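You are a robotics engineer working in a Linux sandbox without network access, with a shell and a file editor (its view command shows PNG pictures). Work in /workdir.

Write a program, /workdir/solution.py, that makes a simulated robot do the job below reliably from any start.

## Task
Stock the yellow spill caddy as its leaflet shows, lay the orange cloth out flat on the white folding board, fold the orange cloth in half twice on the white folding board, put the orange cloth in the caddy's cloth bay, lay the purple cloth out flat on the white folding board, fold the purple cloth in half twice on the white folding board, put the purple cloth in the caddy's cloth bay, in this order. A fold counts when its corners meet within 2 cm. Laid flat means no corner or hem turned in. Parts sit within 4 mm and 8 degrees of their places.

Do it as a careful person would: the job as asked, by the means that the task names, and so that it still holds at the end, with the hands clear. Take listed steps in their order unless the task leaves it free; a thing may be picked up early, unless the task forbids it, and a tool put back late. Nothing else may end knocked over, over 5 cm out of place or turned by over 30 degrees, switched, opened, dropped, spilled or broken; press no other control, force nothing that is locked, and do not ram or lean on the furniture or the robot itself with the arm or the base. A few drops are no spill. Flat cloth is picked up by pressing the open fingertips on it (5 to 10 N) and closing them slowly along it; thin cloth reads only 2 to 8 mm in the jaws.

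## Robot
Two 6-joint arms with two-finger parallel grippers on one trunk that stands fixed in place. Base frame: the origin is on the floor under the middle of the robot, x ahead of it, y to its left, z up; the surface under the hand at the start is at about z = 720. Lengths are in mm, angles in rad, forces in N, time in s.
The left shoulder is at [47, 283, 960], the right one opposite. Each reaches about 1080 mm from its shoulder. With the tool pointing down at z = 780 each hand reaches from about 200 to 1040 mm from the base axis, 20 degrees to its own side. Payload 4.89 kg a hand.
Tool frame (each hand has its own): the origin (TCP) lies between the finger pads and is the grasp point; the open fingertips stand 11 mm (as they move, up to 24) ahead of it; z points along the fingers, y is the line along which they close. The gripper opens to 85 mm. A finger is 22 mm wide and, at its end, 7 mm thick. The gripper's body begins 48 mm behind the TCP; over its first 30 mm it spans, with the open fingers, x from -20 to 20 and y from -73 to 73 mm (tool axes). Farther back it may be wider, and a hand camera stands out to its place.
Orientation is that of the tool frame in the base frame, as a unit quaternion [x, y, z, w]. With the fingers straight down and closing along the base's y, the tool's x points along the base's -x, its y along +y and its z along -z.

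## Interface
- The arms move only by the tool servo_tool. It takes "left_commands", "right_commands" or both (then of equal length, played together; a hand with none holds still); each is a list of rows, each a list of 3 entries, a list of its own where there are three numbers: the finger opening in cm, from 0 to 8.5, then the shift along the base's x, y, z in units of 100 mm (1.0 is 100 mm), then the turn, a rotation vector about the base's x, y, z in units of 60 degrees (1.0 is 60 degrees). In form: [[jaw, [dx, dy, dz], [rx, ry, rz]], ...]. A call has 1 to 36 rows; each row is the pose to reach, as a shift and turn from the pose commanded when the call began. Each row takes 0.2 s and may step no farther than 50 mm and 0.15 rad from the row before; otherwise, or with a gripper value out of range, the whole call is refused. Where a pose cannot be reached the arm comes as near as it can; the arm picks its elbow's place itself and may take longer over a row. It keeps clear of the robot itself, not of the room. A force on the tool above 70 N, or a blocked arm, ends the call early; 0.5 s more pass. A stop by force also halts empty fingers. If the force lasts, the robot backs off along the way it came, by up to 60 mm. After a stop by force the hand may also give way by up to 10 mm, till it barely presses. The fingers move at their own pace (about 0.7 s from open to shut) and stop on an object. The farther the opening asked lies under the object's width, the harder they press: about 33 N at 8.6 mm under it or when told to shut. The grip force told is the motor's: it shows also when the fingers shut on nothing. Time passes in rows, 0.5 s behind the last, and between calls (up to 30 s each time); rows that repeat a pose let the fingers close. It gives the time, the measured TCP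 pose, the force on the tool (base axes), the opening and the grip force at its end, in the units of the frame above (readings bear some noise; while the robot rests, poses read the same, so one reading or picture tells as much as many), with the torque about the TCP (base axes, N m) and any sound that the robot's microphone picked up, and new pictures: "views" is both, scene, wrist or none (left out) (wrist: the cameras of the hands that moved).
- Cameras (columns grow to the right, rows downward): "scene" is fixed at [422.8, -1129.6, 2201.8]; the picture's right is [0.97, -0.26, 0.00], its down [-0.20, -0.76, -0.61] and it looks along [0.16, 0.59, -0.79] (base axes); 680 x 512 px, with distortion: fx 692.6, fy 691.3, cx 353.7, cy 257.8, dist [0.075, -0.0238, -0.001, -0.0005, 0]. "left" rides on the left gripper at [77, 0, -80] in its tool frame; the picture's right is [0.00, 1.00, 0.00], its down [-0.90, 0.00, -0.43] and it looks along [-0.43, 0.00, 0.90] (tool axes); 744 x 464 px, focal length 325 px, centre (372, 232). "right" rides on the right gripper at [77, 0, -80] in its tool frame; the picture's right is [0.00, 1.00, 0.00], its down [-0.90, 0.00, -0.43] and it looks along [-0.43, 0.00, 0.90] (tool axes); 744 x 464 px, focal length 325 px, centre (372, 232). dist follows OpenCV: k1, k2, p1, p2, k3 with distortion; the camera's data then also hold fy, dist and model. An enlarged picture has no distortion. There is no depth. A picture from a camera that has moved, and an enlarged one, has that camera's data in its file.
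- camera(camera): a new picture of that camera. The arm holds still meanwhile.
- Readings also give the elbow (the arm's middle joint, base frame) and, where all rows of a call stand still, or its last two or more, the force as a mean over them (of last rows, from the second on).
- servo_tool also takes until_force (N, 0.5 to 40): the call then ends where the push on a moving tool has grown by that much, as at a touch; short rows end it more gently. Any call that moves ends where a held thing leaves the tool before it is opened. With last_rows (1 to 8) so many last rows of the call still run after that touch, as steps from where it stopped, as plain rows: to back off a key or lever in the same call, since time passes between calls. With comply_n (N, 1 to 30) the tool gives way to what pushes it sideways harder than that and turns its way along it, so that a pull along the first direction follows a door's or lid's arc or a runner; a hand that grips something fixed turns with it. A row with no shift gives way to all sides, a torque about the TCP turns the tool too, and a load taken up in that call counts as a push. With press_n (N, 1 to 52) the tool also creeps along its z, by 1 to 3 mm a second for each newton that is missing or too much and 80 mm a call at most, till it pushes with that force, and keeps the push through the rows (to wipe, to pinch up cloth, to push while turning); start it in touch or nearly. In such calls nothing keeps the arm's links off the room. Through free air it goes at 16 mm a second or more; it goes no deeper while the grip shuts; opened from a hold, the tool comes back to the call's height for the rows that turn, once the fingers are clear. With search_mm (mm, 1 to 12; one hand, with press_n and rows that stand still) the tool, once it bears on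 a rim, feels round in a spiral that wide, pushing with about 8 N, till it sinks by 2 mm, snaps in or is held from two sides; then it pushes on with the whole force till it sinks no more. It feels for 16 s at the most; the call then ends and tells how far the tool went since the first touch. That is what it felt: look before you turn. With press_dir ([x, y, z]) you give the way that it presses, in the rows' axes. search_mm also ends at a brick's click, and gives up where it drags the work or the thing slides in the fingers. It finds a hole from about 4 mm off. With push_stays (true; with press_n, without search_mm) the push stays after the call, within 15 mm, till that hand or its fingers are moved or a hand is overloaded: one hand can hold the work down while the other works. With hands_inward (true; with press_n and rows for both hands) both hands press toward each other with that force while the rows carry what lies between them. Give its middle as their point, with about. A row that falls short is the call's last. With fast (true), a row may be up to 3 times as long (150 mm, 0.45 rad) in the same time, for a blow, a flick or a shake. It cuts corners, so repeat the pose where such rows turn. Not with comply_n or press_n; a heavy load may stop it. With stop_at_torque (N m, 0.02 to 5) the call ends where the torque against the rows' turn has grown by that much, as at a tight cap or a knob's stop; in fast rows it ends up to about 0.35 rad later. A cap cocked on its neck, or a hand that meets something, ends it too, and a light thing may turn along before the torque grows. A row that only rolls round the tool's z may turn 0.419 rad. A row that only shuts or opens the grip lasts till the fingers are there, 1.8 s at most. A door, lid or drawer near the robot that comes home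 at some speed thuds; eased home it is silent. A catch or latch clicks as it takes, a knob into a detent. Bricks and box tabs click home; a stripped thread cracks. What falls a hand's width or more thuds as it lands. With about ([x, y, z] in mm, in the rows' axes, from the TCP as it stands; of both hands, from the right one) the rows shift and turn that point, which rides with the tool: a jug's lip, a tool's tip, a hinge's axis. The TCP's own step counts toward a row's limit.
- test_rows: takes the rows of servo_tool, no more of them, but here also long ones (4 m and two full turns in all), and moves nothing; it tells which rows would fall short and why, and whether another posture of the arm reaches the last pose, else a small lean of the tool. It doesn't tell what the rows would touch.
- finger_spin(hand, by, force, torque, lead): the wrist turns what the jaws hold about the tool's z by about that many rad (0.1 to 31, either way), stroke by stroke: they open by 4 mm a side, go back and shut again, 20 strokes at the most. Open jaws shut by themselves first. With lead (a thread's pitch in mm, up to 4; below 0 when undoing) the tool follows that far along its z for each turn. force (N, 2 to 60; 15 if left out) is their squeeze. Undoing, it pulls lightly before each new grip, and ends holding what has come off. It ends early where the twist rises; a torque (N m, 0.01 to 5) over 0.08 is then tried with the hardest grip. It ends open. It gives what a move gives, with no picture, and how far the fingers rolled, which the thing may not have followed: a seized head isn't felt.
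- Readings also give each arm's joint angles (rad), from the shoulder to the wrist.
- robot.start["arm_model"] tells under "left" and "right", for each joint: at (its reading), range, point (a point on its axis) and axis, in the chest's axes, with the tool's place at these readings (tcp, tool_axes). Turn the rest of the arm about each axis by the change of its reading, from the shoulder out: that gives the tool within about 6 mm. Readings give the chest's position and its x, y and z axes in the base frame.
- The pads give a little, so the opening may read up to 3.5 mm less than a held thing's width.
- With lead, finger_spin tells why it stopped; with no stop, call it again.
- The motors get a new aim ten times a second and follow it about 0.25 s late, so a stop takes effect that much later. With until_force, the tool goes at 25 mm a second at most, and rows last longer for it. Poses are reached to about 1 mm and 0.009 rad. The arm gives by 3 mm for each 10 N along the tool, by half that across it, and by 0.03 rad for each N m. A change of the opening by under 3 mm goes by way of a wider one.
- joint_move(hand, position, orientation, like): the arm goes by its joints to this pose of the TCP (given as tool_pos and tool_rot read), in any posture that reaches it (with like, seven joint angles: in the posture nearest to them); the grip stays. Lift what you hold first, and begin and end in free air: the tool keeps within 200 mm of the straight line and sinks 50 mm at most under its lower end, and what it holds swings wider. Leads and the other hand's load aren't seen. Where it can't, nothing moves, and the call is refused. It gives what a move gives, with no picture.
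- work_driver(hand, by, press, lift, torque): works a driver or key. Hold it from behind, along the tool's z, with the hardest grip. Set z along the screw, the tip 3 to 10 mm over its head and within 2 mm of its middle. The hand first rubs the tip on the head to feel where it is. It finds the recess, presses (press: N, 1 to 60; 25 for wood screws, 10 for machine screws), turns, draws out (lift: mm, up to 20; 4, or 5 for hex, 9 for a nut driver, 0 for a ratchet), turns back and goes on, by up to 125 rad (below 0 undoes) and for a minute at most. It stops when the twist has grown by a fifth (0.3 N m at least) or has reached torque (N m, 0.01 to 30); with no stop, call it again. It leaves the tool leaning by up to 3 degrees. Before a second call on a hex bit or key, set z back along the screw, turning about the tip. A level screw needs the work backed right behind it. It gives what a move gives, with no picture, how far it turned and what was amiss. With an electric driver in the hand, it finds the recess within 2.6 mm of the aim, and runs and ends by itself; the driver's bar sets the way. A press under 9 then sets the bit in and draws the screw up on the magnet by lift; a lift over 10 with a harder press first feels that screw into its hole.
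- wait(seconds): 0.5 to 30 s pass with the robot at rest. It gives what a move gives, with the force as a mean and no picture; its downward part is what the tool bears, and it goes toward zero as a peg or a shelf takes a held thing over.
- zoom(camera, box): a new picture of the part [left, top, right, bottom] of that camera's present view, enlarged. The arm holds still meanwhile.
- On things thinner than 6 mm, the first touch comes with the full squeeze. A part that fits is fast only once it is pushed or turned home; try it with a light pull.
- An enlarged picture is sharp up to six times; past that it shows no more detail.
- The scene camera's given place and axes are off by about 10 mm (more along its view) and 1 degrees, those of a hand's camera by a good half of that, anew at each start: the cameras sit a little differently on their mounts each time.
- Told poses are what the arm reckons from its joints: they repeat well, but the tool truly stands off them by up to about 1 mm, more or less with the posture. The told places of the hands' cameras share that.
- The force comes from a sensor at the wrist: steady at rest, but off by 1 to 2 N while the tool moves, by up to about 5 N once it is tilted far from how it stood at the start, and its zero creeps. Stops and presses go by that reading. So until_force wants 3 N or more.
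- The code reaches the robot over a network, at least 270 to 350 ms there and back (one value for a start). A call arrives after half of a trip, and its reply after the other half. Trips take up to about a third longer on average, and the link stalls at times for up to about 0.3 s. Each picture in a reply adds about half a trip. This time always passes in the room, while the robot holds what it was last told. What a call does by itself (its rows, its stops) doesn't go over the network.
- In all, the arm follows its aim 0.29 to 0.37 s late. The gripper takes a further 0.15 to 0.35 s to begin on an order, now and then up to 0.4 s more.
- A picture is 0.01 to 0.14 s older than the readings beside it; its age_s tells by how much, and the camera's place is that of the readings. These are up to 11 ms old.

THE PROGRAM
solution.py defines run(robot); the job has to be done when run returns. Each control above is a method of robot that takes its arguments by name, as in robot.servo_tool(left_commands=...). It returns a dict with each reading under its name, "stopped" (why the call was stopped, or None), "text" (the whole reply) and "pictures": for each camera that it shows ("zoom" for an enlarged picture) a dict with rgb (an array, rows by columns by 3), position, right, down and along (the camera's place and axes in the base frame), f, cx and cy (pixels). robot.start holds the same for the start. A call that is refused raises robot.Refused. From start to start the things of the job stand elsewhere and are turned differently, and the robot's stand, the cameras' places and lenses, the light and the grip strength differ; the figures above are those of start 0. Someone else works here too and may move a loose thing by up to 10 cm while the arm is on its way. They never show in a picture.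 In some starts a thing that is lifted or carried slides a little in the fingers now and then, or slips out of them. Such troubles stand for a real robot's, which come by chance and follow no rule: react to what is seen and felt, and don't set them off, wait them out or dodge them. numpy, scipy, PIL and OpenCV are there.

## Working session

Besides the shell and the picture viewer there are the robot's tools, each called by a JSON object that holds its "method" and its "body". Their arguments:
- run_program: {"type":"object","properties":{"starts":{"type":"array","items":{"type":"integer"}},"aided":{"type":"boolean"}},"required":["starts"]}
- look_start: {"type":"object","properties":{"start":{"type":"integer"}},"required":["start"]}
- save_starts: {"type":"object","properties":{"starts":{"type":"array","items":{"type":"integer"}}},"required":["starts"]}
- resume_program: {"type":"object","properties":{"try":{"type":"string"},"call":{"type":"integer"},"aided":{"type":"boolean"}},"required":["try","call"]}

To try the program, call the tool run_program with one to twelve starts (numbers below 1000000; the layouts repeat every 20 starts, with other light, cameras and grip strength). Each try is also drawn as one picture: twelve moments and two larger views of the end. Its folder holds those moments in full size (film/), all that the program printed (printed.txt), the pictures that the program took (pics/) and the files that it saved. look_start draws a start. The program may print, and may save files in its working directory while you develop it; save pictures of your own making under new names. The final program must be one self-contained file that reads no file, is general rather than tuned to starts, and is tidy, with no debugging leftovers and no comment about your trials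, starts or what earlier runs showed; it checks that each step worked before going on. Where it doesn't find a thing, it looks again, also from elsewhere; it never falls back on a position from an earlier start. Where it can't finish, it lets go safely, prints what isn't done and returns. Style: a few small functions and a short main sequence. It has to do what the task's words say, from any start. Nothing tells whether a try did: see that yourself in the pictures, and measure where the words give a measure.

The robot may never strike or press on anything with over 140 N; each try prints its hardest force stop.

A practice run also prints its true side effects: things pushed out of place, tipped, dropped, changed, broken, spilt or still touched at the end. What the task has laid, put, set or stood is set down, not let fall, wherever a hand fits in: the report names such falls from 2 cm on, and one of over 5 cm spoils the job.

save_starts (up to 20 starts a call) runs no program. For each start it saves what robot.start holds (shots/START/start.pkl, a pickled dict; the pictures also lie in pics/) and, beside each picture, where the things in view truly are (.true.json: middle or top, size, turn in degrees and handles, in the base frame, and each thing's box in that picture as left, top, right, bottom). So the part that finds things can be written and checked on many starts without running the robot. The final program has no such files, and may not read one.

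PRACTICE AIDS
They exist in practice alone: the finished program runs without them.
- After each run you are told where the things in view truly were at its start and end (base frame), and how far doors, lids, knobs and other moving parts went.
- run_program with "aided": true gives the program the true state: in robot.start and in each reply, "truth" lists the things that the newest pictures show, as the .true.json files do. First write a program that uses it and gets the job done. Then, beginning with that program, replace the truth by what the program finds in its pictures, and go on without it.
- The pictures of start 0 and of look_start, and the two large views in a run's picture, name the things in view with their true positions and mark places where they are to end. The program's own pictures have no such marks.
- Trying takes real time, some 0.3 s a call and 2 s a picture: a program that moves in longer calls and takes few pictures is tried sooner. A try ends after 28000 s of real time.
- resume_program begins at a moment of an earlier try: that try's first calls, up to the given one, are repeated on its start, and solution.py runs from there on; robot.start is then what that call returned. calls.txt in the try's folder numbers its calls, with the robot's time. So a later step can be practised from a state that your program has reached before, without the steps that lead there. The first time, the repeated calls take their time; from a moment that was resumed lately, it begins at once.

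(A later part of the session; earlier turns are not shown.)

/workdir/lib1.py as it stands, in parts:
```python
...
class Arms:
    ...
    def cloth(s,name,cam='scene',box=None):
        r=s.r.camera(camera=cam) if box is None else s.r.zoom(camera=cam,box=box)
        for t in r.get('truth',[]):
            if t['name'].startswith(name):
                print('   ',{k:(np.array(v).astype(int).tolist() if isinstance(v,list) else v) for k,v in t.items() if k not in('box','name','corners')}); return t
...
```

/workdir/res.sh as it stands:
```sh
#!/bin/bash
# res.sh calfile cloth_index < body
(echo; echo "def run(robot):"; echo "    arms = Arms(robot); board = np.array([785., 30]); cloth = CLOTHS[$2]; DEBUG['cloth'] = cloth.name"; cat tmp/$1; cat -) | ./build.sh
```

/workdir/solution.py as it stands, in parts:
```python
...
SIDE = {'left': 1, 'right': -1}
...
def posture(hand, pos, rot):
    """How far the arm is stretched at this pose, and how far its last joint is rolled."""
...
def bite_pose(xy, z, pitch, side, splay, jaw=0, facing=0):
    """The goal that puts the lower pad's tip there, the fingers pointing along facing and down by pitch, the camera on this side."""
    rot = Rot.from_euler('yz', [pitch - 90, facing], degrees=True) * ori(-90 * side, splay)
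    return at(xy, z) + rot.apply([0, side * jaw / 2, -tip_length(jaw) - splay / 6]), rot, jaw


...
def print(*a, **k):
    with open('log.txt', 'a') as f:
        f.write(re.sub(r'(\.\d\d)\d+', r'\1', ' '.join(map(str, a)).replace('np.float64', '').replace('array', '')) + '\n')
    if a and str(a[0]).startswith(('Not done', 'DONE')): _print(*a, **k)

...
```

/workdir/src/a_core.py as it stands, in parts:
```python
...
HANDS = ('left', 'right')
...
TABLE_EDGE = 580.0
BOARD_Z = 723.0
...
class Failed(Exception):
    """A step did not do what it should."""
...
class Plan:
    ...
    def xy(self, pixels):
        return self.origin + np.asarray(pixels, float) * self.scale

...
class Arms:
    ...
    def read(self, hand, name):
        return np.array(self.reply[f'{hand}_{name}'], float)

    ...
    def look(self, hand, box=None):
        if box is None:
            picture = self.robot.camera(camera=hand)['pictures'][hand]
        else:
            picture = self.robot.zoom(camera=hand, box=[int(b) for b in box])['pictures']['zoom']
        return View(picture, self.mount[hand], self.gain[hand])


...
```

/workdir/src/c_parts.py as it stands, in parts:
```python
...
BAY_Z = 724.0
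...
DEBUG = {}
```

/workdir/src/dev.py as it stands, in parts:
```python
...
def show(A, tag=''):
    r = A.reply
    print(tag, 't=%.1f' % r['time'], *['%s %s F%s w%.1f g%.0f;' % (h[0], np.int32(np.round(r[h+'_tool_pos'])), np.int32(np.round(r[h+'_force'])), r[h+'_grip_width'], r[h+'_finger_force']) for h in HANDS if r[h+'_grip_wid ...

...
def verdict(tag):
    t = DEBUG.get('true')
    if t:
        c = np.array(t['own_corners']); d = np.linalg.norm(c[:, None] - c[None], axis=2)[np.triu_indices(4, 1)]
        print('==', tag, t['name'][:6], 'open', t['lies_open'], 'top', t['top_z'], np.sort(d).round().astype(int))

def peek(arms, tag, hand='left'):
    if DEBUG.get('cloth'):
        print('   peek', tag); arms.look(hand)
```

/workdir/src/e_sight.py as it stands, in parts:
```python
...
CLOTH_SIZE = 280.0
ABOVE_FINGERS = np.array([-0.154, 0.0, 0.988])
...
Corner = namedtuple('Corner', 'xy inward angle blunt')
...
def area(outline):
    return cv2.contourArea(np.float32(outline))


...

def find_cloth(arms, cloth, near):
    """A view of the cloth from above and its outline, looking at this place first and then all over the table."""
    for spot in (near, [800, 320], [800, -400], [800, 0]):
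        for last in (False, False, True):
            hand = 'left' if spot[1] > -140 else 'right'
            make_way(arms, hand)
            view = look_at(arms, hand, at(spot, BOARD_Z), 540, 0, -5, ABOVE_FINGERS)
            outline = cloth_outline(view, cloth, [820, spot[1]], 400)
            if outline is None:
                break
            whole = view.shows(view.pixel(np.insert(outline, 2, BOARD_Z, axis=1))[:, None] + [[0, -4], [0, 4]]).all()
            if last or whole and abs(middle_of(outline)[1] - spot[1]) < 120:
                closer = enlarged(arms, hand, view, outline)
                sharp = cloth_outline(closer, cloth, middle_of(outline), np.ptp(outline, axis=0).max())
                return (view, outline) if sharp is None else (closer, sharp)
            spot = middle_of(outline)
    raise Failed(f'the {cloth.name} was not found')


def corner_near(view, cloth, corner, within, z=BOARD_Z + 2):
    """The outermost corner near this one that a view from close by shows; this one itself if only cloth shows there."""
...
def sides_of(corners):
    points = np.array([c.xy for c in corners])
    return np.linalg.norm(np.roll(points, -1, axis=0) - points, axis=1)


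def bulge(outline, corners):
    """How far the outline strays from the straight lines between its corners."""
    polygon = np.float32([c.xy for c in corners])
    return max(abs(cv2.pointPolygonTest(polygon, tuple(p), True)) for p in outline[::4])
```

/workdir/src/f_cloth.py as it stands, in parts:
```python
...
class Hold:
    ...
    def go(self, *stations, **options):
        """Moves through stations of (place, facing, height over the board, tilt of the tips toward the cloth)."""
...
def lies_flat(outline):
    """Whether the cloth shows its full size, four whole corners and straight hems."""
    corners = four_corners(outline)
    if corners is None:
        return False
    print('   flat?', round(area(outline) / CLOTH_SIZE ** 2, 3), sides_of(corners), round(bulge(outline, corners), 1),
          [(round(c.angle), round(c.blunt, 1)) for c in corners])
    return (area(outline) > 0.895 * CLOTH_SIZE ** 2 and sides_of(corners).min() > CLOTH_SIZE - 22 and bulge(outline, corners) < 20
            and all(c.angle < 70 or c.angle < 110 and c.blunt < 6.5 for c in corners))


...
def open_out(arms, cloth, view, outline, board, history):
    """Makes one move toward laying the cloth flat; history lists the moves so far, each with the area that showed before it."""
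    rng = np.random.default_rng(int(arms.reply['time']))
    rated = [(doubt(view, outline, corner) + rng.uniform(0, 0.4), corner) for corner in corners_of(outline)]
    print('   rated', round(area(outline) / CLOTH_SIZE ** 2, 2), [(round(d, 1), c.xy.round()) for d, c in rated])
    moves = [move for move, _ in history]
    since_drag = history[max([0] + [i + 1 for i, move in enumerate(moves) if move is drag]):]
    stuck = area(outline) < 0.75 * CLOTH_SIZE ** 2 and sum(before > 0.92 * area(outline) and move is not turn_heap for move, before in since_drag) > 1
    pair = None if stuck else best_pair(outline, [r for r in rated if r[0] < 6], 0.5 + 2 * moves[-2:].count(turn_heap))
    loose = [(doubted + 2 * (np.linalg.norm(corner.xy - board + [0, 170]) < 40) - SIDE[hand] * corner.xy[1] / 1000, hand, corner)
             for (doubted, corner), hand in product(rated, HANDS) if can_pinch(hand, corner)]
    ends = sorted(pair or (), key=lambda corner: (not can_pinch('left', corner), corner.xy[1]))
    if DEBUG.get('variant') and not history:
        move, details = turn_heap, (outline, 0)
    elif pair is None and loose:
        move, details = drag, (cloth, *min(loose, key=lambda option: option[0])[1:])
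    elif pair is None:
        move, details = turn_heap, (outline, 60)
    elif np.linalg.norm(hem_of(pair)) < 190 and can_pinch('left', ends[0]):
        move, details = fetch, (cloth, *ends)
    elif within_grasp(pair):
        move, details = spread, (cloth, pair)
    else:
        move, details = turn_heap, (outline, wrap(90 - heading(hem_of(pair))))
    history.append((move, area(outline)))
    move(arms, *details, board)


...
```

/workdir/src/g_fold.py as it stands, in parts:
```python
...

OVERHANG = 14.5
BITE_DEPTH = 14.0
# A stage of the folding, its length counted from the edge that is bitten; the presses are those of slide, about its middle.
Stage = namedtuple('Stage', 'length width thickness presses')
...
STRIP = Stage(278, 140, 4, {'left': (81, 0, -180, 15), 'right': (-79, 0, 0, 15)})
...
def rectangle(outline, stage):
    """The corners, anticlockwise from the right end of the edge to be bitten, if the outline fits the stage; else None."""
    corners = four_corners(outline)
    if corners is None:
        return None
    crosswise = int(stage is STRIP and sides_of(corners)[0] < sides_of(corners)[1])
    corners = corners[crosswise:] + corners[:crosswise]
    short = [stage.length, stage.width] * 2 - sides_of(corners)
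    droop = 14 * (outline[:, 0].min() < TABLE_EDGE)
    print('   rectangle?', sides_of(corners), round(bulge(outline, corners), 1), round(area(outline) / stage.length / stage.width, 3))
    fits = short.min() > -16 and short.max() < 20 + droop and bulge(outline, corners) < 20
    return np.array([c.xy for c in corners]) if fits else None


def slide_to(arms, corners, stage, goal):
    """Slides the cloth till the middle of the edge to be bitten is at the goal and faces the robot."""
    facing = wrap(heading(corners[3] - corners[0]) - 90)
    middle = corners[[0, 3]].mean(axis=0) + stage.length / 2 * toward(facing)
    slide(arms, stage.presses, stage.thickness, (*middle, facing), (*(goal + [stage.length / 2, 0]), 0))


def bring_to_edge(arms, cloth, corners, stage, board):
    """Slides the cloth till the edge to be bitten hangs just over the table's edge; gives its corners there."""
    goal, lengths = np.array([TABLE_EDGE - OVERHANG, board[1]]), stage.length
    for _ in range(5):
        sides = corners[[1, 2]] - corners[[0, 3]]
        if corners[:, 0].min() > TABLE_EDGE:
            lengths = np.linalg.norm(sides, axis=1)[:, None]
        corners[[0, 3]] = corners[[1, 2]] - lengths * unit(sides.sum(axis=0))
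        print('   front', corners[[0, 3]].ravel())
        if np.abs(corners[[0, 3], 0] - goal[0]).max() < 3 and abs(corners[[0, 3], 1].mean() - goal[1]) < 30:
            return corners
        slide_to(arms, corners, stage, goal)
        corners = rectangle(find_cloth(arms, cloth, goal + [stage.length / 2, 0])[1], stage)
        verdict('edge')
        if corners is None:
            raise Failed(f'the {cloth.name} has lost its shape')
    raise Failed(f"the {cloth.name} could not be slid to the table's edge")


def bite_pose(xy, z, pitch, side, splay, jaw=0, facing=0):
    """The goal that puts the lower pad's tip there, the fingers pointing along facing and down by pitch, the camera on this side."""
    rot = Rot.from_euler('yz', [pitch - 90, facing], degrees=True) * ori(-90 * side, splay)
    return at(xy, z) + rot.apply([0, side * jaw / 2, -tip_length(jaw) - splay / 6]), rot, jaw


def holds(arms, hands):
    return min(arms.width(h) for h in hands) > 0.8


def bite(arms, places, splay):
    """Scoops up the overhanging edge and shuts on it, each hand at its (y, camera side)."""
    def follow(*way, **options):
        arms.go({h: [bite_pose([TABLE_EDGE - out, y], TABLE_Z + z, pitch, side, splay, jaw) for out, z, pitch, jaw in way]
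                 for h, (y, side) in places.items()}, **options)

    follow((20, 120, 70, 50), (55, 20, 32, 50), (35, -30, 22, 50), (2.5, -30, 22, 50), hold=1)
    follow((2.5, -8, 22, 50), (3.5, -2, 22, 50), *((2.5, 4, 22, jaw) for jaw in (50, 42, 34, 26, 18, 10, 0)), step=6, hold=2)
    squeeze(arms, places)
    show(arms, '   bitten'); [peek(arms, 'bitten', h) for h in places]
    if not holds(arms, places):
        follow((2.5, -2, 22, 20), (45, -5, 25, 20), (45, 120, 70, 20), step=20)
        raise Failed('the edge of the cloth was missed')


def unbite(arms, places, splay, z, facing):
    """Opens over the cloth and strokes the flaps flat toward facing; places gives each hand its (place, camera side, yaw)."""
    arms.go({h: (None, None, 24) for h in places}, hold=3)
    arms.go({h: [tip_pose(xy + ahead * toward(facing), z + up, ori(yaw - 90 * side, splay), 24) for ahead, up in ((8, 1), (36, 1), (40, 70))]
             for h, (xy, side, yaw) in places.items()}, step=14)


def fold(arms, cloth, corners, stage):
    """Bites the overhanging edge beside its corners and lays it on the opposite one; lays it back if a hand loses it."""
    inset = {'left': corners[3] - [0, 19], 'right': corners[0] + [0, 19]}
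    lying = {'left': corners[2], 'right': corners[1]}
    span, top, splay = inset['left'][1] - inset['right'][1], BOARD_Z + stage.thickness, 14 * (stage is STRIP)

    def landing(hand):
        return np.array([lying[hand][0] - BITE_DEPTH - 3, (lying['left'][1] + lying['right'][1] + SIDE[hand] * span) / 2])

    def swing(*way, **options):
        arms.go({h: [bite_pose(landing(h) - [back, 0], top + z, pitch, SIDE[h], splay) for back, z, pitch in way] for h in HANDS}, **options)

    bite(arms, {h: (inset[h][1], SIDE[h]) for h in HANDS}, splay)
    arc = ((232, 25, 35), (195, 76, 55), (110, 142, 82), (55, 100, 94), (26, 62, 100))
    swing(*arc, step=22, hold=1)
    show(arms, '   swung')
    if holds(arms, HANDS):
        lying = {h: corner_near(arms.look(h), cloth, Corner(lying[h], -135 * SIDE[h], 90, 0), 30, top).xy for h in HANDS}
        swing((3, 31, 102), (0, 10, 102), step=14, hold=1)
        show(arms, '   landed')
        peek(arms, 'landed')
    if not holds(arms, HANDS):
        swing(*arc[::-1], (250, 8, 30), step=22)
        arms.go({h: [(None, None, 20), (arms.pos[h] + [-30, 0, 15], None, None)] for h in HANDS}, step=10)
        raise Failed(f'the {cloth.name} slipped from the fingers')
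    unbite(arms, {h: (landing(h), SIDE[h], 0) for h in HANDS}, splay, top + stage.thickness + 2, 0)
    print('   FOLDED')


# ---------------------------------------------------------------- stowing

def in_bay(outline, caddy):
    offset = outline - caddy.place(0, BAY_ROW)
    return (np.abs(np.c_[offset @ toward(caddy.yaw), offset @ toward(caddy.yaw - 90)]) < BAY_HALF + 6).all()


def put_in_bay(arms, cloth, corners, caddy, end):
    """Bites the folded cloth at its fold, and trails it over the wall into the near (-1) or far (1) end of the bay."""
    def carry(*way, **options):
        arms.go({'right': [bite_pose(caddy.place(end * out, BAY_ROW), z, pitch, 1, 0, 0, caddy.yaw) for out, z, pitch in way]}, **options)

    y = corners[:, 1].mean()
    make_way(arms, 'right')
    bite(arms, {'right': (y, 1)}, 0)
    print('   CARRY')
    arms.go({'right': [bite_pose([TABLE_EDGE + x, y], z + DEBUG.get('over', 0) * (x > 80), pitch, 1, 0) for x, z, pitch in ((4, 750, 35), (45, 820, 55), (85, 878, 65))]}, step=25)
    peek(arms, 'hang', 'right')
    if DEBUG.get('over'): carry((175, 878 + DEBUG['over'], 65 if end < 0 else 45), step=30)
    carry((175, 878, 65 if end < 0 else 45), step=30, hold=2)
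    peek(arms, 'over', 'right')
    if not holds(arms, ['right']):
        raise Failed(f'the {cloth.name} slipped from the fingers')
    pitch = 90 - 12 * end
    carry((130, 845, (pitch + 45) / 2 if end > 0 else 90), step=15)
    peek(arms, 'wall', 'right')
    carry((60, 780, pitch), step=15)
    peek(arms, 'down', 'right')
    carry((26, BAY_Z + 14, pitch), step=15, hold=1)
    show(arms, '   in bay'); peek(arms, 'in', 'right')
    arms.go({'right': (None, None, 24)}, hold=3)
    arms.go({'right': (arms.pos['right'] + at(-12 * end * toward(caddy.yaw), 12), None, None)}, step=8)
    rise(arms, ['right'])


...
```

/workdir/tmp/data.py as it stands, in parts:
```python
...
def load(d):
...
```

```bash
cd /workdir && python3 - <<'E'
import json,glob,numpy as np
for s in range(20):
    f=glob.glob(f'/workdir/shots/{s}/**/*scene*.true.json',recursive=True)[0]
    J=json.load(open(f)); J=J if isinstance(J,list) else J['things']
    if s==0: print([t['name'] for t in J])
    print(s,[(t['name'][:9],t.get('top') or t.get('centre'),t.get('size'),t.get('yaw')) for t in J if 'leaf' in t['name'] or 'bay' in t['name']])
E
python3 - <<'E'
import sys; sys.path.insert(0,'/workdir')
from solution import *
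for h,y in (('left',150),('right',-90),('left',80),('right',-20)):
    for splay in (0,14):
        print(h,y,splay,[(p,max(x for x in range(700,1000) if posture(h,*bite_pose([x,y],735,p,SIDE[h],splay)[:2])[0]<803)) for p in (90,96,102,110,120)], file=sys.stdout) if 0 else sys.stdout.write(str((h,y,splay,[(p,max(x for x in range(600,1100) if posture(h,*bite_pose([x,y],735,p,SIDE[h],splay)[:2])[0]<803)) for p in (90,96,102,110,120)]))+'\n')
E
grep -h -A2 "peek \(hang\|over\|wall\|down\|in\)$" runs/069_start5[34]/log.txt | grep "peek\|true" | cut -c1-120; grep -h ^CADDY runs/069_start5[34]/log.txt
```

```text
['spill caddy', 'granule shaker', 'degreaser bottle', 'glove tube', 'waste bag tube', 'test strip tube', 'bag tie tube', 'orange cloth', 'white folding board', "caddy's cloth bay", 'purple cloth']
0 [("caddy's c", [805.0, -376.0, 724.0], [172.0, 320.0], -102.0)]
1 [("caddy's c", [844.0, -385.0, 724.0], [172.0, 320.0], -93.0)]
2 [("caddy's c", [825.0, -359.0, 724.0], [172.0, 320.0], -83.0)]
3 [("caddy's c", [840.0, -387.0, 724.0], [172.0, 320.0], -78.0)]
4 [("caddy's c", [890.0, -365.0, 724.0], [172.0, 320.0], -88.0)]
5 [("caddy's c", [813.0, -379.0, 724.0], [172.0, 320.0], -91.0)]
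6 [("caddy's c", [859.0, -371.0, 724.0], [172.0, 320.0], -98.0)]
7 [("caddy's c", [857.0, -390.0, 724.0], [172.0, 320.0], -113.0)]
8 [("caddy's c", [854.0, -355.0, 724.0], [172.0, 320.0], -93.0)]
9 [("caddy's c", [814.0, -384.0, 724.0], [172.0, 320.0], -98.0)]
10 [("caddy's c", [860.0, -365.0, 724.0], [172.0, 320.0], -87.0)]
11 [("caddy's c", [810.0, -346.0, 724.0], [172.0, 320.0], -94.0)]
12 [("caddy's c", [834.0, -388.0, 724.0], [172.0, 320.0], -97.0)]
13 [("caddy's c", [793.0, -384.0, 724.0], [172.0, 320.0], -92.0)]
14 [("caddy's c", [789.0, -387.0, 724.0], [172.0, 320.0], -97.0)]
15 [("caddy's c", [840.0, -379.0, 724.0], [172.0, 320.0], -75.0)]
16 [("caddy's c", [774.0, -380.0, 724.0], [172.0, 320.0], -93.0)]
17 [("caddy's c", [847.0, -368.0, 724.0], [172.0, 320.0], -94.0)]
18 [("caddy's c", [840.0, -366.0, 724.0], [172.0, 320.0], -97.0)]
19 [("caddy's c", [810.0, -375.0, 724.0], [172.0, 320.0], -83.0)]
('left', 150, 0, [(90, 930), (96, 902), (102, 872), (110, 832), (120, 783)])
('left', 150, 14, [(90, 948), (96, 920), (102, 892), (110, 853), (120, 805)])
('right', -90, 0, [(90, 910), (96, 881), (102, 851), (110, 811), (120, 762)])
('right', -90, 14, [(90, 932), (96, 905), (102, 876), (110, 837), (120, 789)])
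('left', 80, 0, [(90, 906), (96, 877), (102, 847), (110, 807), (120, 758)])
('left', 80, 14, [(90, 929), (96, 901), (102, 873), (110, 834), (120, 787)])
('right', -20, 0, [(90, 879), (96, 850), (102, 821), (110, 781), (120, 731)])
('right', -20, 14, [(90, 908), (96, 880), (102, 852), (110, 814), (120, 766)])
   peek hang
      true [[681, -39, 746], [686, -36, 758], [673, -33, 757], [677, -37, 761]] open 0.09 top 893.0 d [13 15 16 13 10  7
   peek over
      true [[976, -455, 749], [981, -458, 764], [969, -441, 754], [974, -458, 765]] open 0.1 top 891.0 d [16 16 16 23  7
   peek wall
      true [[976, -456, 723], [975, -457, 737], [965, -435, 742], [965, -458, 738]] open 0.14 top 860.0 d [14 30 19 25 1
   peek down
      true [[952, -464, 729], [944, -461, 735], [933, -461, 730], [937, -461, 731]] open 0.21 top 797.0 d [10 19 15 12  
   peek in
      true [[941, -459, 731], [931, -458, 736], [923, -459, 729], [924, -458, 731]] open 0.24 top 755.0 d [11 18 17 11  
      true [[941, -459, 730], [931, -458, 736], [923, -459, 729], [924, -458, 731]] open 0.27 top 741.0 d [12 18 17 11  
   peek hang
      true [[682, -37, 769], [655, -15, 759], [656, -28, 758], [682, -33, 754]] open 0.11 top 896.0 d [36 30 16 13 33 27
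   peek over
      true [[625, -445, 767], [597, -416, 758], [597, -431, 757], [618, -437, 751]] open 0.1 top 896.0 d [41 33 19 15 31
   peek wall
      true [[659, -451, 734], [603, -401, 749], [609, -418, 739], [651, -445, 725]] open 0.13 top 866.0 d [77 60 13 21 6
   peek down
      true [[669, -448, 725], [631, -423, 745], [635, -440, 726], [653, -442, 725]] open 0.22 top 801.0 d [50 35 17 26 3
   peek in
      true [[670, -447, 725], [650, -426, 735], [653, -445, 726], [655, -440, 725]] open 0.25 top 760.0 d [31 17 17 21 1
   peek hang
      true [[648, -22, 771], [660, -28, 772], [675, -21, 752], [677, -23, 775]] open 0.1 top 906.0 d [13 33 29 26 18 23]
   peek over
      true [[949, -456, 769], [961, -465, 772], [984, -463, 756], [978, -463, 778]] open 0.13 top 901.0 d [15 38 31 28 1
   peek wall
      true [[901, -453, 735], [910, -458, 737], [963, -465, 731], [951, -465, 750]] open 0.14 top 873.0 d [10 63 54 54 4
   peek down
      true [[895, -456, 725], [905, -462, 728], [941, -470, 729], [922, -465, 731]] open 0.23 top 810.0 d [12 48 29 37 1
   peek in
      true [[895, -456, 725], [899, -463, 729], [926, -465, 727], [905, -461, 739]] open 0.25 top 770.0 d [ 9 32 18 27 1
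      true [[895, -456, 725], [898, -463, 729], [926, -466, 726], [905, -461, 737]] open 0.29 top 754.0 d [ 9 33 16 28 1
   peek hang
      true [[663, -27, 760], [671, -21, 742], [673, -28, 758], [655, -11, 765]] open 0.09 top 896.0 d [21 10 19 18 30 26
   peek over
      true [[605, -424, 759], [611, -418, 740], [614, -426, 756], [597, -405, 763]] open 0.09 top 895.0 d [21 10 21 18 3
   peek wall
      true [[607, -423, 741], [595, -404, 741], [649, -431, 725], [608, -406, 745]] open 0.11 top 865.0 d [22 46 17 62 1
   peek down
      true [[632, -437, 725], [622, -423, 737], [672, -432, 727], [633, -423, 732]] open 0.2 top 799.0 d [21 40 16 52 12
   peek in
      true [[647, -432, 725], [630, -415, 730], [672, -432, 726], [650, -417, 732]] open 0.25 top 758.0 d [25 25 17 45 2
CADDY Caddy(centre=([ 789.6, -414.1]), yaw=(-2.20)) 253.4
CADDY Caddy(centre=([ 784.2, -415.1]), yaw=(-6.80)) 303.6
```

```bash
cd /workdir && python3 - <<'E'
import cv2,glob,numpy as np
ims=[]
for s in (0,4,6,7,8,10,15,17,3):
    f=glob.glob(f'/workdir/shots/{s}/**/*scene*.png',recursive=True)[0]
    im=cv2.imread(f)[60:360,200:620]; im=cv2.resize(im,None,fx=1.5,fy=1.5); cv2.putText(im,str(s),(5,20),0,0.7,(0,255,255),2); ims.append(im)
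cv2.imwrite('tmp/m.png',np.vstack([np.hstack(ims[i:i+3]) for i in (0,3,6)]))
E
```

```text
(no output)
```

View /workdir/tmp/m.png

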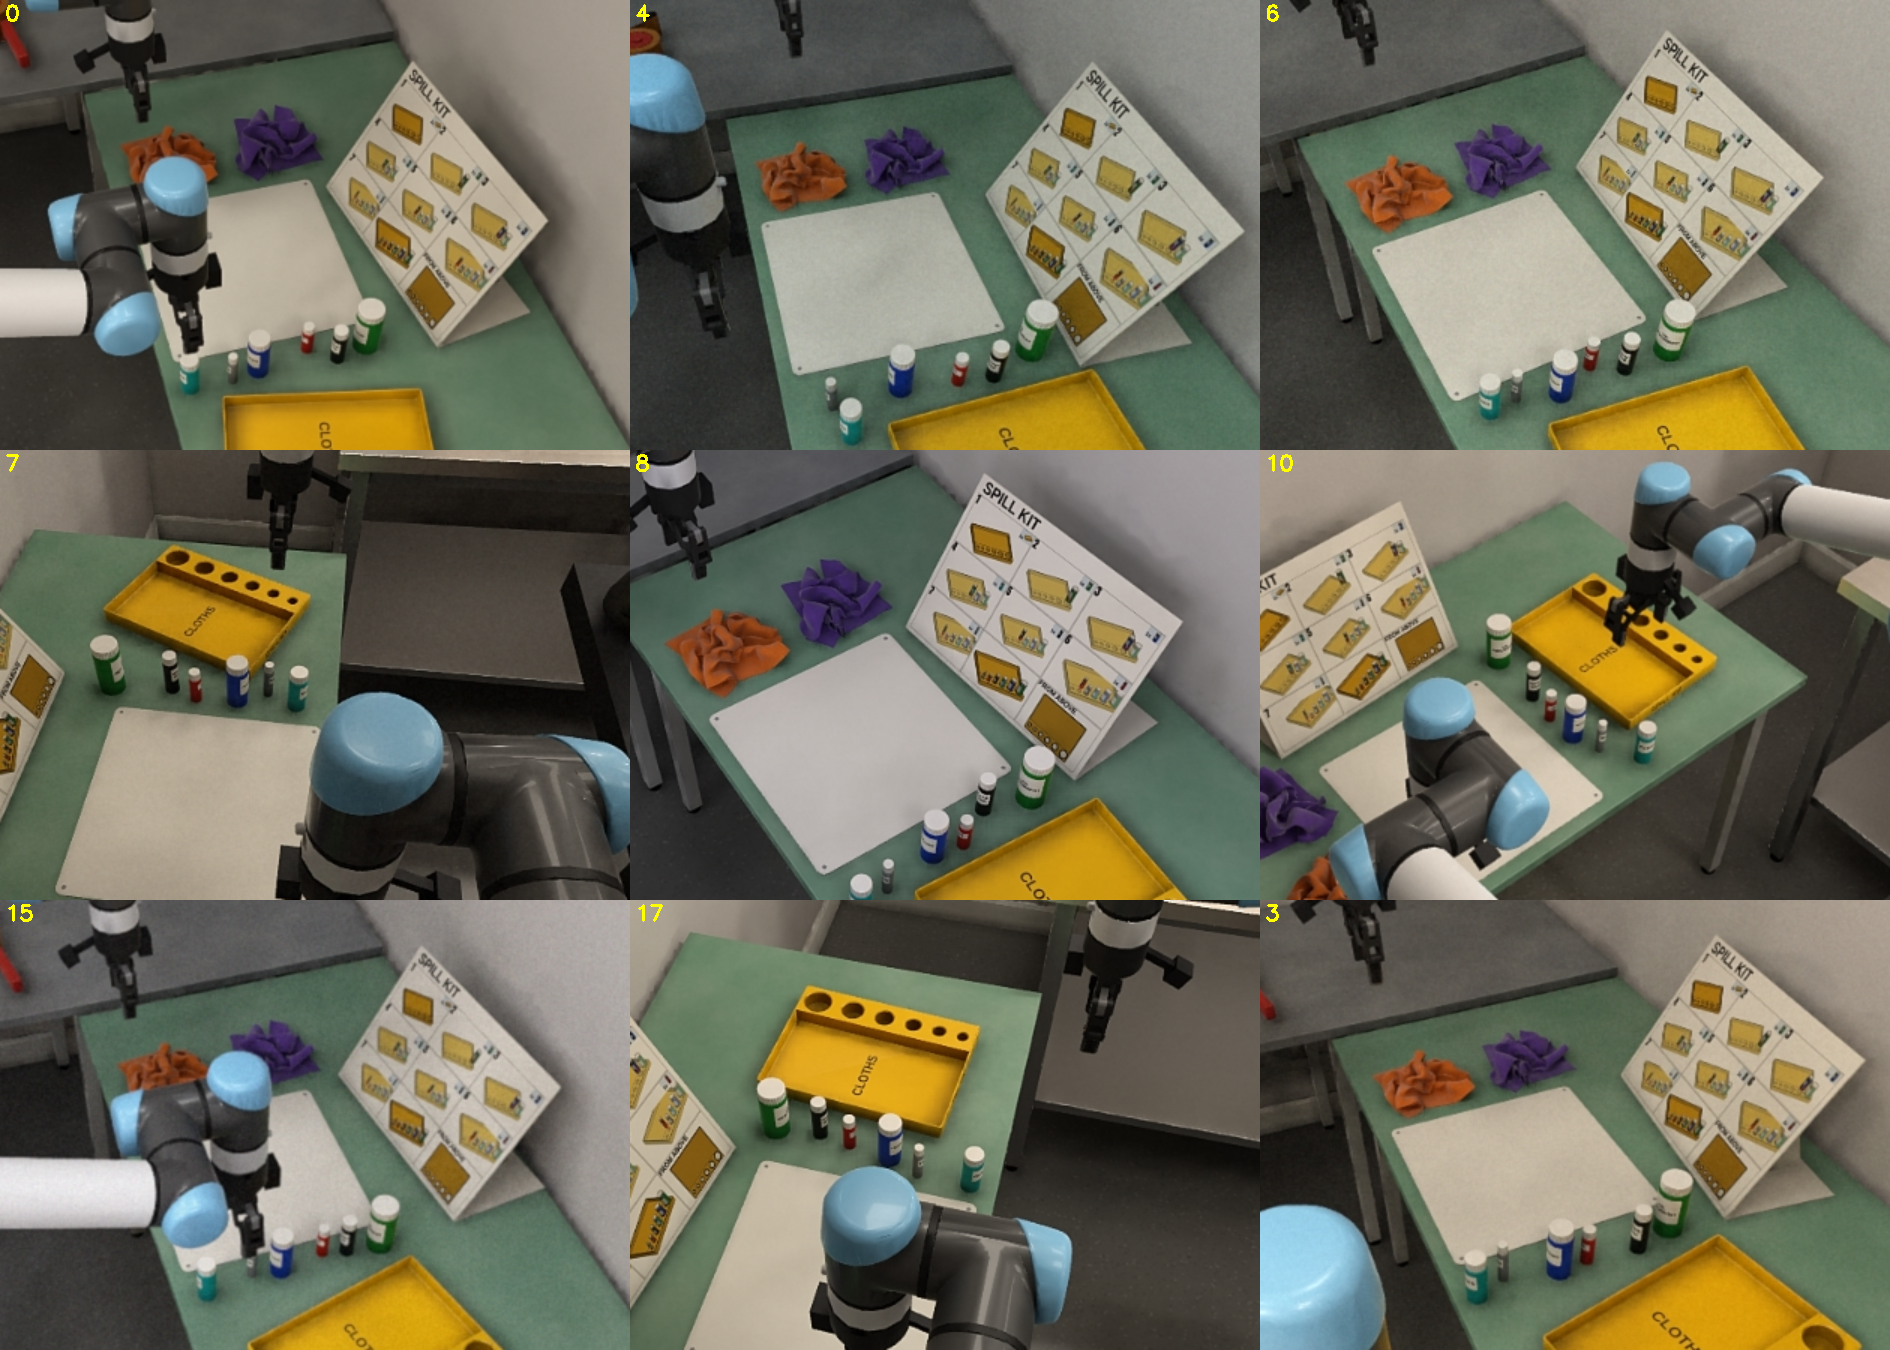

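```bash
cd /workdir && cp -r src old/src_0620 && python3 - <<'E'
import re
p='src/e_sight.py'; s=open(p).read()
s=s.replace('''def find_cloth(arms, cloth, near):
    """A view of the cloth from above and its outline, looking at this place first and then all over the table."""''','''def find_cloth(arms, cloth, near, lean=-5):
    """A view of the cloth from above and its outline, looking at this place first and then all over the table."""''')
s=s.replace("540, 0, -5, ABOVE_FINGERS)","540, 0, lean, ABOVE_FINGERS)")
open(p,'w').write(s)

p='src/g_fold.py'; s=open(p).read()
a=s.index('def bring_to_edge'); b=s.index('def bite_pose')
s=s[:a]+'''def bring_to_edge(arms, cloth, corners, stage, board):
    """Slides the cloth till the edge to be bitten hangs just over the table's edge; gives its corners there."""
    goal = np.array([TABLE_EDGE - OVERHANG, board[1] - 20])
    for tolerance in (4.5, 4.5, 6, 8):
        slide_to(arms, corners, stage, goal)
        # Seen aslant from outside, an overhang shows its whole length however far it droops.
        corners = rectangle(find_cloth(arms, cloth, goal + [CLOTH_SIZE / 2, 0], 29)[1], stage)
        verdict('edge')
        if corners is None:
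            raise Failed(f'the {cloth.name} has lost its shape')
        print('   front', corners.ravel())
        if np.abs(corners[[0, 3], 0] - goal[0]).max() < tolerance and abs(corners[[0, 3], 1].mean() - goal[1]) < 30:
            return corners
    raise Failed(f"the {cloth.name} could not be slid to the table's edge")


'''+s[b:]
a=s.index('def fold(arms'); b=s.index('# ---------------------------------------------------------------- stowing')
s=s[:a]+'''def fold(arms, cloth, corners, stage):
    """Bites the overhanging edge beside its corners and lays it on the opposite one.

    The height that the edge is lifted to sets the crease. So the edge is landed taut, compared with
    the corners under it, and lifted anew till they meet.
    """
    near, lying = corners[[3, 0]], corners[[2, 1]]
    flaps = TABLE_EDGE - near[:, 0] + DEBUG.get('flap', 3)
    peaks = np.minimum(lying[:, 0] - near[:, 0], CLOTH_SIZE) / 2 - flaps + DEBUG.get('peak', 14)
    span, top, splay = near[0, 1] - near[1, 1] - 2 * INSET, BOARD_Z + stage.thickness, 14 * (stage is STRIP)

    def landings():
        return np.c_[lying[:, 0] - flaps, lying[:, 1].mean() + [span / 2, -span / 2]]

    def swing(*way, **options):
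        arms.go({h: [bite_pose(landings()[i] - [back, 0], top + np.resize(z, 2)[i], pitch, SIDE[h], splay) for back, z, pitch in way]
                 for i, h in enumerate(HANDS)}, hold=1, **options)
        show(arms, '   swung')

    def sight():
        return np.array([corner_near(arms.look(h), cloth, Corner(xy, -135 * SIDE[h], 90, 0), 30, top).xy for h, xy in zip(HANDS, lying)])

    bite(arms, {h: (xy[1] - INSET * SIDE[h], SIDE[h]) for h, xy in zip(HANDS, near)}, splay)
    way = [(230, 25, 35), (193, 76, 55)]
    for _ in range(4):
        print('   PEAK', peaks, 'flaps', flaps)
        swing(*way, (115, peaks, 82), (58, 100, 94), (28, 62, 100), step=22)
        if not holds(arms, HANDS):
            break
        lying = sight()
        swing((0, 31, 102), (-TUG, 10, 102), step=14)
        places = landings() + [TUG, 0]
        lying = sight()
        short = landings()[:, 0] - places[:, 0]
        print('   SHORT', short, 'places', places.ravel())
        if np.abs(short).max() < 4.5:
            break
        peaks += short / 2
        way = [(28, 62, 100), (58, 100, 94)] + [(115, peaks, 82), (170, 100, 65)] * int(short.min() < -3)
    if not holds(arms, HANDS):
        swing((58, 100, 94), (115, peaks, 82), (193, 76, 55), (230, 25, 35), (248, 8, 30), step=22)
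        arms.go({h: [(None, None, 20), (arms.pos[h] + [-30, 0, 15], None, None)] for h in HANDS}, step=10)
        raise Failed(f'the {cloth.name} slipped from the fingers')
    unbite(arms, {h: (xy, SIDE[h], 0) for h, xy in zip(HANDS, places)}, splay, top + stage.thickness + 2, 0)
    print('   FOLDED')


'''+s[b:]
s=s.replace('''OVERHANG = 14.5
BITE_DEPTH = 14.0
''','''OVERHANG = 17.0
INSET = 19.0
TUG = 8.0
''')
s=s.replace('''    droop = 14 * (outline[:, 0].min() < TABLE_EDGE)
''','')
s=s.replace("fits = short.min() > -16 and short.max() < 20 + droop and bulge(outline, corners) < 20","fits = short.min() > -24 and short.max() < 32 and bulge(outline, corners) < 27")
s=s.replace('''    show(arms, '   bitten'); [peek(arms, 'bitten', h) for h in places]
''','''    show(arms, '   bitten')
''')
a=s.index("    peek(arms, 'hang'"); b=s.index("    show(arms, '   in bay')")
s=s[:a]+'''    slant = 65 if end < 0 else 42
    carry((60, 878 + DEBUG.get('over', 0), slant), (215, 878, slant), step=30, hold=2)
    peek(arms, 'over', 'right')
    if not holds(arms, ['right']):
        raise Failed(f'the {cloth.name} slipped from the fingers')
    pitch = 90 - 12 * end
    carry((208, 848, slant), (135, 836, (pitch + slant) / 2), step=15)
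    peek(arms, 'wall', 'right')
    carry((60, 780, pitch), step=15)
    peek(arms, 'down', 'right')
    carry((24, BAY_Z + 14, pitch), step=15, hold=1)
'''+s[b:]
open(p,'w').write(s)

p='src/f_cloth.py'; s=open(p).read()
s=s.replace('''    return (area(outline) > 0.895 * CLOTH_SIZE ** 2 and sides_of(corners).min() > CLOTH_SIZE - 22 and bulge(outline, corners) < 20
            and all(c.angle < 70 or c.angle < 110 and c.blunt < 6.5 for c in corners))''','''    return (area(outline) > 0.88 * CLOTH_SIZE ** 2 and sides_of(corners).min() > CLOTH_SIZE - 29 and bulge(outline, corners) < 25
            and all(c.angle < 70 or c.angle < 120 and c.blunt < 6.5 for c in corners))''')
s=s.replace('''    if DEBUG.get('variant') and not history:
        move, details = turn_heap, (outline, 0)
    elif pair is None and loose:''','''    if pair is None and loose:''')
open(p,'w').write(s)
E
cat tmp/t4.txt; sed -i 's/cap=170/cap=400/' tmp/t4.txt; ./res.sh cal0.txt 0 < tmp/t4.txt; sed -n 100,106p runs/044_start0/calls.txt | cut -c1-150; cat smoke.py | head -60
```

```text
    DEBUG.update(over=85, cap=170)
    try:
        stow_cloth(arms, cloth, board, 1)
    except (Failed, robot.Refused) as e:
        print('FAILED', e)
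    find_cloth(arms, cloth, board)
100 189.9 s camera
101 195.8 s servo_tool
102 201.0 s servo_tool
103 201.3 s camera
104 202.0 s zoom
"""Runs solution.py on a kinematic mock with a scripted cloth, to catch Python errors and bad rows."""
import os, sys, pickle, builtins, dis, types, numpy as np, cv2
from scipy.spatial.transform import Rotation as Rot
os.chdir('/workdir/tmp'); open('log.txt','w').close()
G={}; code=compile(open('/workdir/solution.py').read(),'solution.py','exec'); exec(code,G)
def names(c):
    for i in dis.get_instructions(c):
        if i.opname in('LOAD_GLOBAL',) and i.argval not in G and not hasattr(builtins,i.argval): print('UNDEFINED',i.argval,c.co_name)
    for k in c.co_consts:
        if isinstance(k,types.CodeType): names(k)
names(code)
class Mock:
    class Refused(Exception): pass
    def __init__(s):
        s.start=pickle.load(open('/workdir/shots/4/start.pkl','rb')); s.r={k:v for k,v in s.start.items() if k not in('pictures','truth')}; s.r['stopped']=None; s.r['text']=''; s.rows=0
    def servo_tool(s,**k):
        for h in('left','right'):
            C=k.get(h+'_commands')
            if not C: continue
            p0=np.array(s.r[h+'_tool_pos']); R0=Rot.from_quat(s.r[h+'_tool_rot']); p,R=p0,R0; assert len(C)<=36
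            for j,d,w in C:
                q,Q=p0+np.array(d)*100,Rot.from_rotvec(np.array(w)*np.pi/3)*R0
                assert np.linalg.norm(q-p)<=50 and (Q*R.inv()).magnitude()<=0.15 and 0<=j<=8.5,(h,q,p,(Q*R.inv()).magnitude(),j)
                st,roll=G['posture'](h,q,Q)
                if st>803 or abs(roll)>171: s.warn.add((h,sys._getframe(3).f_code.co_name,sys._getframe(4).f_code.co_name,'stretch' if st>803 else 'roll',tuple(np.int32(q//50*50).tolist())))
                p,R=q,Q
            s.r.update({h+'_tool_pos':p.tolist(),h+'_tool_rot':R.as_quat().tolist(),h+'_grip_width':max(2.4,j*10),h+'_finger_force':30*(j==0)})
        s.r['time']+=0.2*len(C or k['left_commands'])+0.9
        return dict(s.r)
    warn=set()
    def camera(s,camera,box=None):
        R=Rot.from_quat(s.r[camera+'_tool_rot']); pic=dict(s.start['pictures'][camera])
        pic.update(position=np.array(s.r[camera+'_tool_pos'])+R.apply([77,0,-80]),right=R.apply([0,1,0]),down=R.apply([-.903,0,-.43]),along=R.apply([-.43,0,.903]))
        return {'pictures':{camera:pic,'zoom':pic}}
    zoom=camera
def ring(P):
    P=np.array(P,float); return np.vstack([np.linspace(a,b,int(np.linalg.norm(b-a)),endpoint=False) for a,b in zip(P,np.roll(P,-1,0))])
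def rect(c,a,b,yaw=0):
    u,v=G['toward'](yaw),G['toward'](yaw+90); return ring([np.array(c)+i*a/2*u+j*b/2*v for i,j in((-1,-1),(1,-1),(1,1),(-1,1))])
exec(open('/workdir/tmp/script.py').read())
m=Mock(); G['run'](m); print('smoke ok',round(m.r['time']),sorted(m.warn))
```

{"method": "resume_program", "body": {"try": "044_start0", "call": 104, "aided": true}}

```text
start 0: the program ran to its end; ended at 428 s after 102 calls; force stops 0; side effects: sk gloves on the floor; sk ties on the floor; picture: runs/070_start0/film.png
truly, at the start (base frame, mm): spill caddy middle [798.0, -406.0, 735.0], turned -102.0 degrees; granule shaker middle [936.0, -196.0, 772.0], turned -97.0 degrees; degreaser bottle middle [741.0, -199.0, 767.0], turned -84.0 degrees; glove tube middle [620.0, -204.0, 762.0], turned -105.0 degrees; waste bag tube middle [879.0, -211.0, 762.0], turned -90.0 degrees; test strip tube middle [834.0, -180.0, 755.0], turned -93.0 degrees; bag tie tube middle [692.0, -209.0, 757.0], turned -108.0 degrees; orange cloth middle [704.0, 321.0, 736.0], its own corners [[745.0, 402.0, 721.0], [621.0, 398.0, 721.0], [648.0, 230.0, 724.0], [787.0, 245.0, 747.0]], 34% lying open; white folding board top [785.0, 30.0, 723.0], turned -90.0 degrees; caddy's cloth bay top [805.0, -376.0, 724.0], turned -102.0 degrees; purple cloth middle [919.0, 318.0, 733.0], its own corners [[958.0, 425.0, 732.0], [866.0, 414.0, 721.0], [864.0, 229.0, 721.0], [1009.0, 255.0, 721.0]], 34% lying open
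truly, at the end (base frame, mm): spill caddy middle [798.0, -406.0, 735.0], turned -102.0 degrees; granule shaker middle [936.0, -196.0, 772.0], turned -97.0 degrees; degreaser bottle middle [670.0, -190.0, 739.0], turned 114.0 degrees; waste bag tube middle [879.0, -211.0, 762.0], turned -90.0 degrees; test strip tube middle [834.0, -180.0, 755.0], turned -93.0 degrees; bag tie tube middle [157.0, -331.0, 9.0], turned 111.0 degrees; orange cloth middle [796.0, -2.0, 728.0], its own corners [[867.0, -63.0, 726.0], [863.0, -76.0, 731.0], [872.0, -69.0, 735.0], [858.0, -56.0, 734.0]], 30% lying open; white folding board top [785.0, 30.0, 723.0], turned -90.0 degrees; caddy's cloth bay top [805.0, -376.0, 724.0], turned -102.0 degrees; purple cloth middle [919.0, 318.0, 733.0], its own corners [[958.0, 425.0, 732.0], [866.0, 414.0, 721.0], [864.0, 229.0, 721.0], [1009.0, 255.0, 721.0]], 34% lying open
```

```bash
cd /workdir; grep -v "press\|rubbed" runs/070_start0/log.txt | sed 's/F\[[^]]*\]//g; s/  */ /g; s/ d \[.*//' | cut -c1-150
```

```text
 true [[928, 171, 732], [653, 161, 726], [658, -116, 729], [930, -106, 724]] open 0.99 top 734.0
== seen 0 orange open 0.99 top 734.0 [272 275 277 277 385 394]
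 flat? 0.92 [266.4 275.4 272.2 276.3] 12.8 [(83, (1.3)), (78, (1.8)), (56, (0.9)), (83, (0.8))]
 rectangle? [266.4 275.4 272.2 276.3] 12.8 0.93
 slid t=218.9 l [663 105 740] w72.1 g0; r [662 -85 740] w72.4 g1; 
 true [[837, 153, 730], [568, 147, 708], [563, -128, 714], [832, -124, 725]] open 0.97 top 733.0
 rectangle? [266.4 274.4 275.6 269.8] 13.4 0.94
== edge orange open 0.97 top 733.0 [269 270 275 277 379 393]
 front [ 559.2 -124. 825.6 -122.1 839.2 151.9 563.6 145.7]
 bitten t=241.9 l [555 127 732] w1.9 g33; r [ 556 -105 733] w1.9 g32; 
 PEAK [132.4 123.4] flaps [19.4 23.8]
 swung t=246.7 l [796 131 810] w1.9 g33; r [ 778 -101 811] w1.9 g32; 
 true [[845, 150, 733], [795, 149, 804], [776, -123, 802], [827, -125, 724]] open 0.48 top 804.0
 close look [839.2 151.9] [(([843.7, 147.3]), -142, 65, (0.6))]
 close look [ 825.6 -122.1] [(([ 824.9, -122. ]), 136, 84, (0.3))]
 swung t=250.2 l [838 128 759] w1.9 g33; r [ 814 -103 759] w1.9 g32; 
 true [[854, 149, 726], [836, 147, 753], [813, -125, 750], [830, -124, 724]] open 0.49 top 753.0
 close look [843.7 147.3] [(([853.4, 149.2]), -141, 72, (1.4))]
 close look [ 824.9 -122. ] [(([ 828.1, -121.8]), 138, 86, (0.4))]
 SHORT [ 1.7 -4.7] places [ 832.3 128.5 809.1 -103.2]
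 PEAK [133.3 121. ] flaps [19.4 23.8]
 swung t=257.5 l [809 129 810] w1.9 g33; r [ 780 -103 810] w1.9 g33; 
 true [[851, 150, 730], [809, 148, 803], [779, -124, 801], [828, -125, 724]] open 0.47 top 803.0
 close look [853.4 149.2] [(([850.5, 149.1]), -141, 69, (1.5))]
 close look [ 828.1 -121.8] [(([ 826.2, -123.4]), 135, 83, (0.1))]
 swung t=260.9 l [845 129 759] w1.9 g33; r [ 816 -102 759] w1.9 g33; 
 true [[858, 150, 726], [844, 148, 752], [814, -125, 750], [828, -124, 724]] open 0.49 top 752.0
 close look [850.5 149.1] [(([858.2, 150.4]), -143, 72, (1.9))]
 close look [ 826.2 -123.4] []
 SHORT [-0.3 -8. ] places [ 839.1 128.8 810.4 -103. ]
 PEAK [133.1 117. ] flaps [19.4 23.8]
 swung t=268.3 l [815 129 811] w1.9 g33; r [ 779 -103 810] w1.9 g32; 
 true [[853, 150, 729], [814, 147, 804], [777, -124, 802], [828, -126, 724]] open 0.47 top 804.0
 close look [858.2 150.4] [(([853.1, 149.2]), -141, 70, (1.9))]
 true [[853, 150, 729], [814, 147, 805], [777, -124, 802], [828, -126, 724]] open 0.47 top 805.0
 close look [ 826.2 -123.4] [(([ 826.5, -123.9]), 134, 83, (0.2))]
 swung t=271.8 l [847 128 758] w1.9 g33; r [ 816 -103 759] w1.9 g33; 
 true [[859, 149, 726], [846, 146, 752], [814, -125, 751], [827, -125, 724]] open 0.49 top 752.0
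 close look [853.1 149.2] [(([859.2, 149.3]), -144, 70, (2.2))]
 close look [ 826.5 -123.9] []
 SHORT [-1.9 -8. ] places [ 841.7 128.5 810.7 -103.2]
 PEAK [132.2 113. ] flaps [19.4 23.8]
 swung t=279.1 l [815 129 810] w1.9 g32; r [ 778 -103 810] w1.9 g33; 
 true [[854, 149, 729], [815, 147, 804], [777, -125, 802], [828, -127, 724]] open 0.47 top 804.0
 close look [859.2 149.3] [(([853.2, 148.4]), -141, 70, (1.4))]
 close look [ 826.5 -123.9] [(([ 826.3, -125. ]), 134, 84, (0.4))]
 swung t=282.6 l [847 128 758] w1.9 g33; r [ 816 -104 760] w1.9 g33; 
 true [[858, 149, 726], [846, 146, 752], [814, -126, 751], [825, -126, 724]] open 0.48 top 752.0
 close look [853.2 148.4] [(([858.2, 149.2]), -143, 71, (1.9))]
 close look [ 826.3 -125. ] []
 SHORT [-3. -8.] places [ 841.9 127.6 810.5 -104.2]
 FOLDED
 true [[858, 149, 726], [866, 144, 734], [836, -130, 727], [825, -127, 724]] open 0.53 top 739.0
== seen 2 orange open 0.53 top 739.0 [ 12 12 274 276 278 280]
 rectangle? [277.3 136.7 290.1 135.5] 6.4 0.98
 slid t=309.1 l [787 9 742] w72.4 g1; r [618 10 742] w72.1 g1; 
 true [[847, -72, 726], [842, -81, 734], [565, -63, 721], [569, -51, 720]] open 0.53 top 738.0
 rectangle? [285.7 136.1 302.1 137.7] 15.5 1.00
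== edge orange open 0.53 top 738.0 [ 13 13 275 278 279 282]
TROUBLE orange cloth the orange cloth has lost its shape 321.4
== seen 4 orange open 0.53 top 738.0 [ 13 13 275 278 279 282]
 rectangle? [279.8 137.2 288.3 137. ] 8.8 1.97
 rectangle? [279.8 137.2 288.3 137. ] 8.8 0.99
 slid t=345.3 l [787 10 742] w72.4 g2; r [619 10 742] w72.1 g0; 
 true [[847, -69, 726], [842, -79, 733], [565, -62, 721], [569, -51, 720]] open 0.54 top 739.0
 rectangle? [285.2 136.3 301.8 136.9] 15.7 1.00
== edge orange open 0.54 top 739.0 [ 12 13 275 278 279 282]
 front [560.9 -58.9 845.4 -78.6 862.6 56.5 561.5 78. ]
 bitten t=370.6 l [554 66 733] w2.4 g33; r [554 -46 733] w1.9 g33; 
 PEAK [132.5 131.9] flaps [21.5 22.1]
 swung t=375.7 l [818 45 814] w2.4 g33; r [799 -68 815] w1.9 g32; 
 true [[855, -65, 726], [850, -76, 733], [797, -76, 805], [797, -63, 802]] open 0.26 top 805.0
 close look [862.6 56.5] [(([841.8, 60.4]), -137, 89, (1.6))]
 true [[855, -65, 726], [850, -76, 733], [797, -76, 806], [797, -63, 802]] open 0.26 top 806.0
 close look [845.4 -78.6] [(([853.1, -72.3]), 142, 85, (2.7))]
 swung t=379.2 l [834 50 762] w2.4 g33; r [845 -61 762] w1.9 g32; 
 true [[857, -64, 726], [854, -76, 730], [843, -69, 753], [842, -56, 749]] open 0.26 top 753.0
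 close look [841.8 60.4] []
 close look [853.1 -72.3] []
 SHORT [-8. -8.] places [828.3 43.5 839.1 -55.4]
 PEAK [128.5 127.9] flaps [21.5 22.1]
 swung t=386.6 l [796 50 814] w2.4 g32; r [807 -62 814] w1.9 g33; 
 true [[856, -64, 726], [852, -76, 732], [805, -70, 805], [804, -57, 801]] open 0.27 top 805.0
 close look [841.8 60.4] [(([839.6, 62.8]), -134, 92, (1.0))]
 close look [853.1 -72.3] [(([854.6, -72.4]), 142, 87, (2.2))]
 swung t=390.1 l [831 51 762] w2.4 g33; r [846 -60 762] w1.9 g32; 
 true [[862, -62, 726], [859, -75, 731], [844, -68, 753], [843, -55, 750]] open 0.26 top 753.0
 close look [839.6 62.8] [(([842.4, 65.5]), -136, 88, (1.8))]
 true [[862, -62, 726], [859, -75, 731], [844, -68, 754], [843, -55, 750]] open 0.26 top 754.0
 close look [854.6 -72.4] []
 SHORT [-5.1 -8. ] places [826.1 44.6 840.5 -54.3]
 PEAK [125.9 123.9] flaps [21.5 22.1]
 swung t=397.4 l [798 53 814] w2.4 g33; r [809 -60 814] w1.9 g33; 
 true [[858, -64, 726], [854, -76, 732], [807, -68, 805], [806, -55, 801]] open 0.28 top 805.0
 close look [842.4 65.5] [(([842.4, 63.3]), -134, 95, (0.6))]
 close look [854.6 -72.4] [(([855.9, -72.7]), 140, 87, (2.0))]
 swung t=400.9 l [835 50 762] w2.4 g33; r [848 -60 762] w1.9 g33; 
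 true [[863, -62, 726], [861, -75, 731], [845, -68, 754], [844, -55, 750]] open 0.27 top 754.0
 close look [842.4 63.3] [(([845.1, 65.4]), -137, 89, (1.6))]
 close look [855.9 -72.7] []
 SHORT [-5.4 -8. ] places [828.9 44.7 841.8 -54.2]
 PEAK [123.2 119.9] flaps [21.5 22.1]
 swung t=408.3 l [800 53 814] w2.4 g33; r [810 -59 814] w1.9 g33; 
 true [[860, -63, 726], [856, -76, 732], [808, -67, 804], [807, -54, 801]] open 0.28 top 804.0
 close look [845.1 65.4] [(([844.8, 63.3]), -134, 96, (0.3))]
 close look [855.9 -72.7] [(([858. , -72.2]), 140, 87, (1.9))]
 swung t=411.8 l [836 51 762] w2.4 g33; r [849 -60 762] w1.9 g34; 
 true [[865, -62, 726], [863, -75, 730], [847, -68, 753], [846, -55, 750]] open 0.27 top 753.0
 close look [844.8 63.3] [(([847.5, 65.8]), -137, 89, (1.9))]
 true [[865, -62, 726], [863, -75, 730], [847, -68, 753], [846, -55, 749]] open 0.27 top 753.0
 close look [858. -72.2] []
 SHORT [-5.3 -8. ] places [831.3 45. 844. -53.9]
 FOLDED
FAILED time cap
 true [[867, -63, 726], [863, -76, 731], [872, -69, 735], [858, -56, 734]] open 0.3 top 745.0
```

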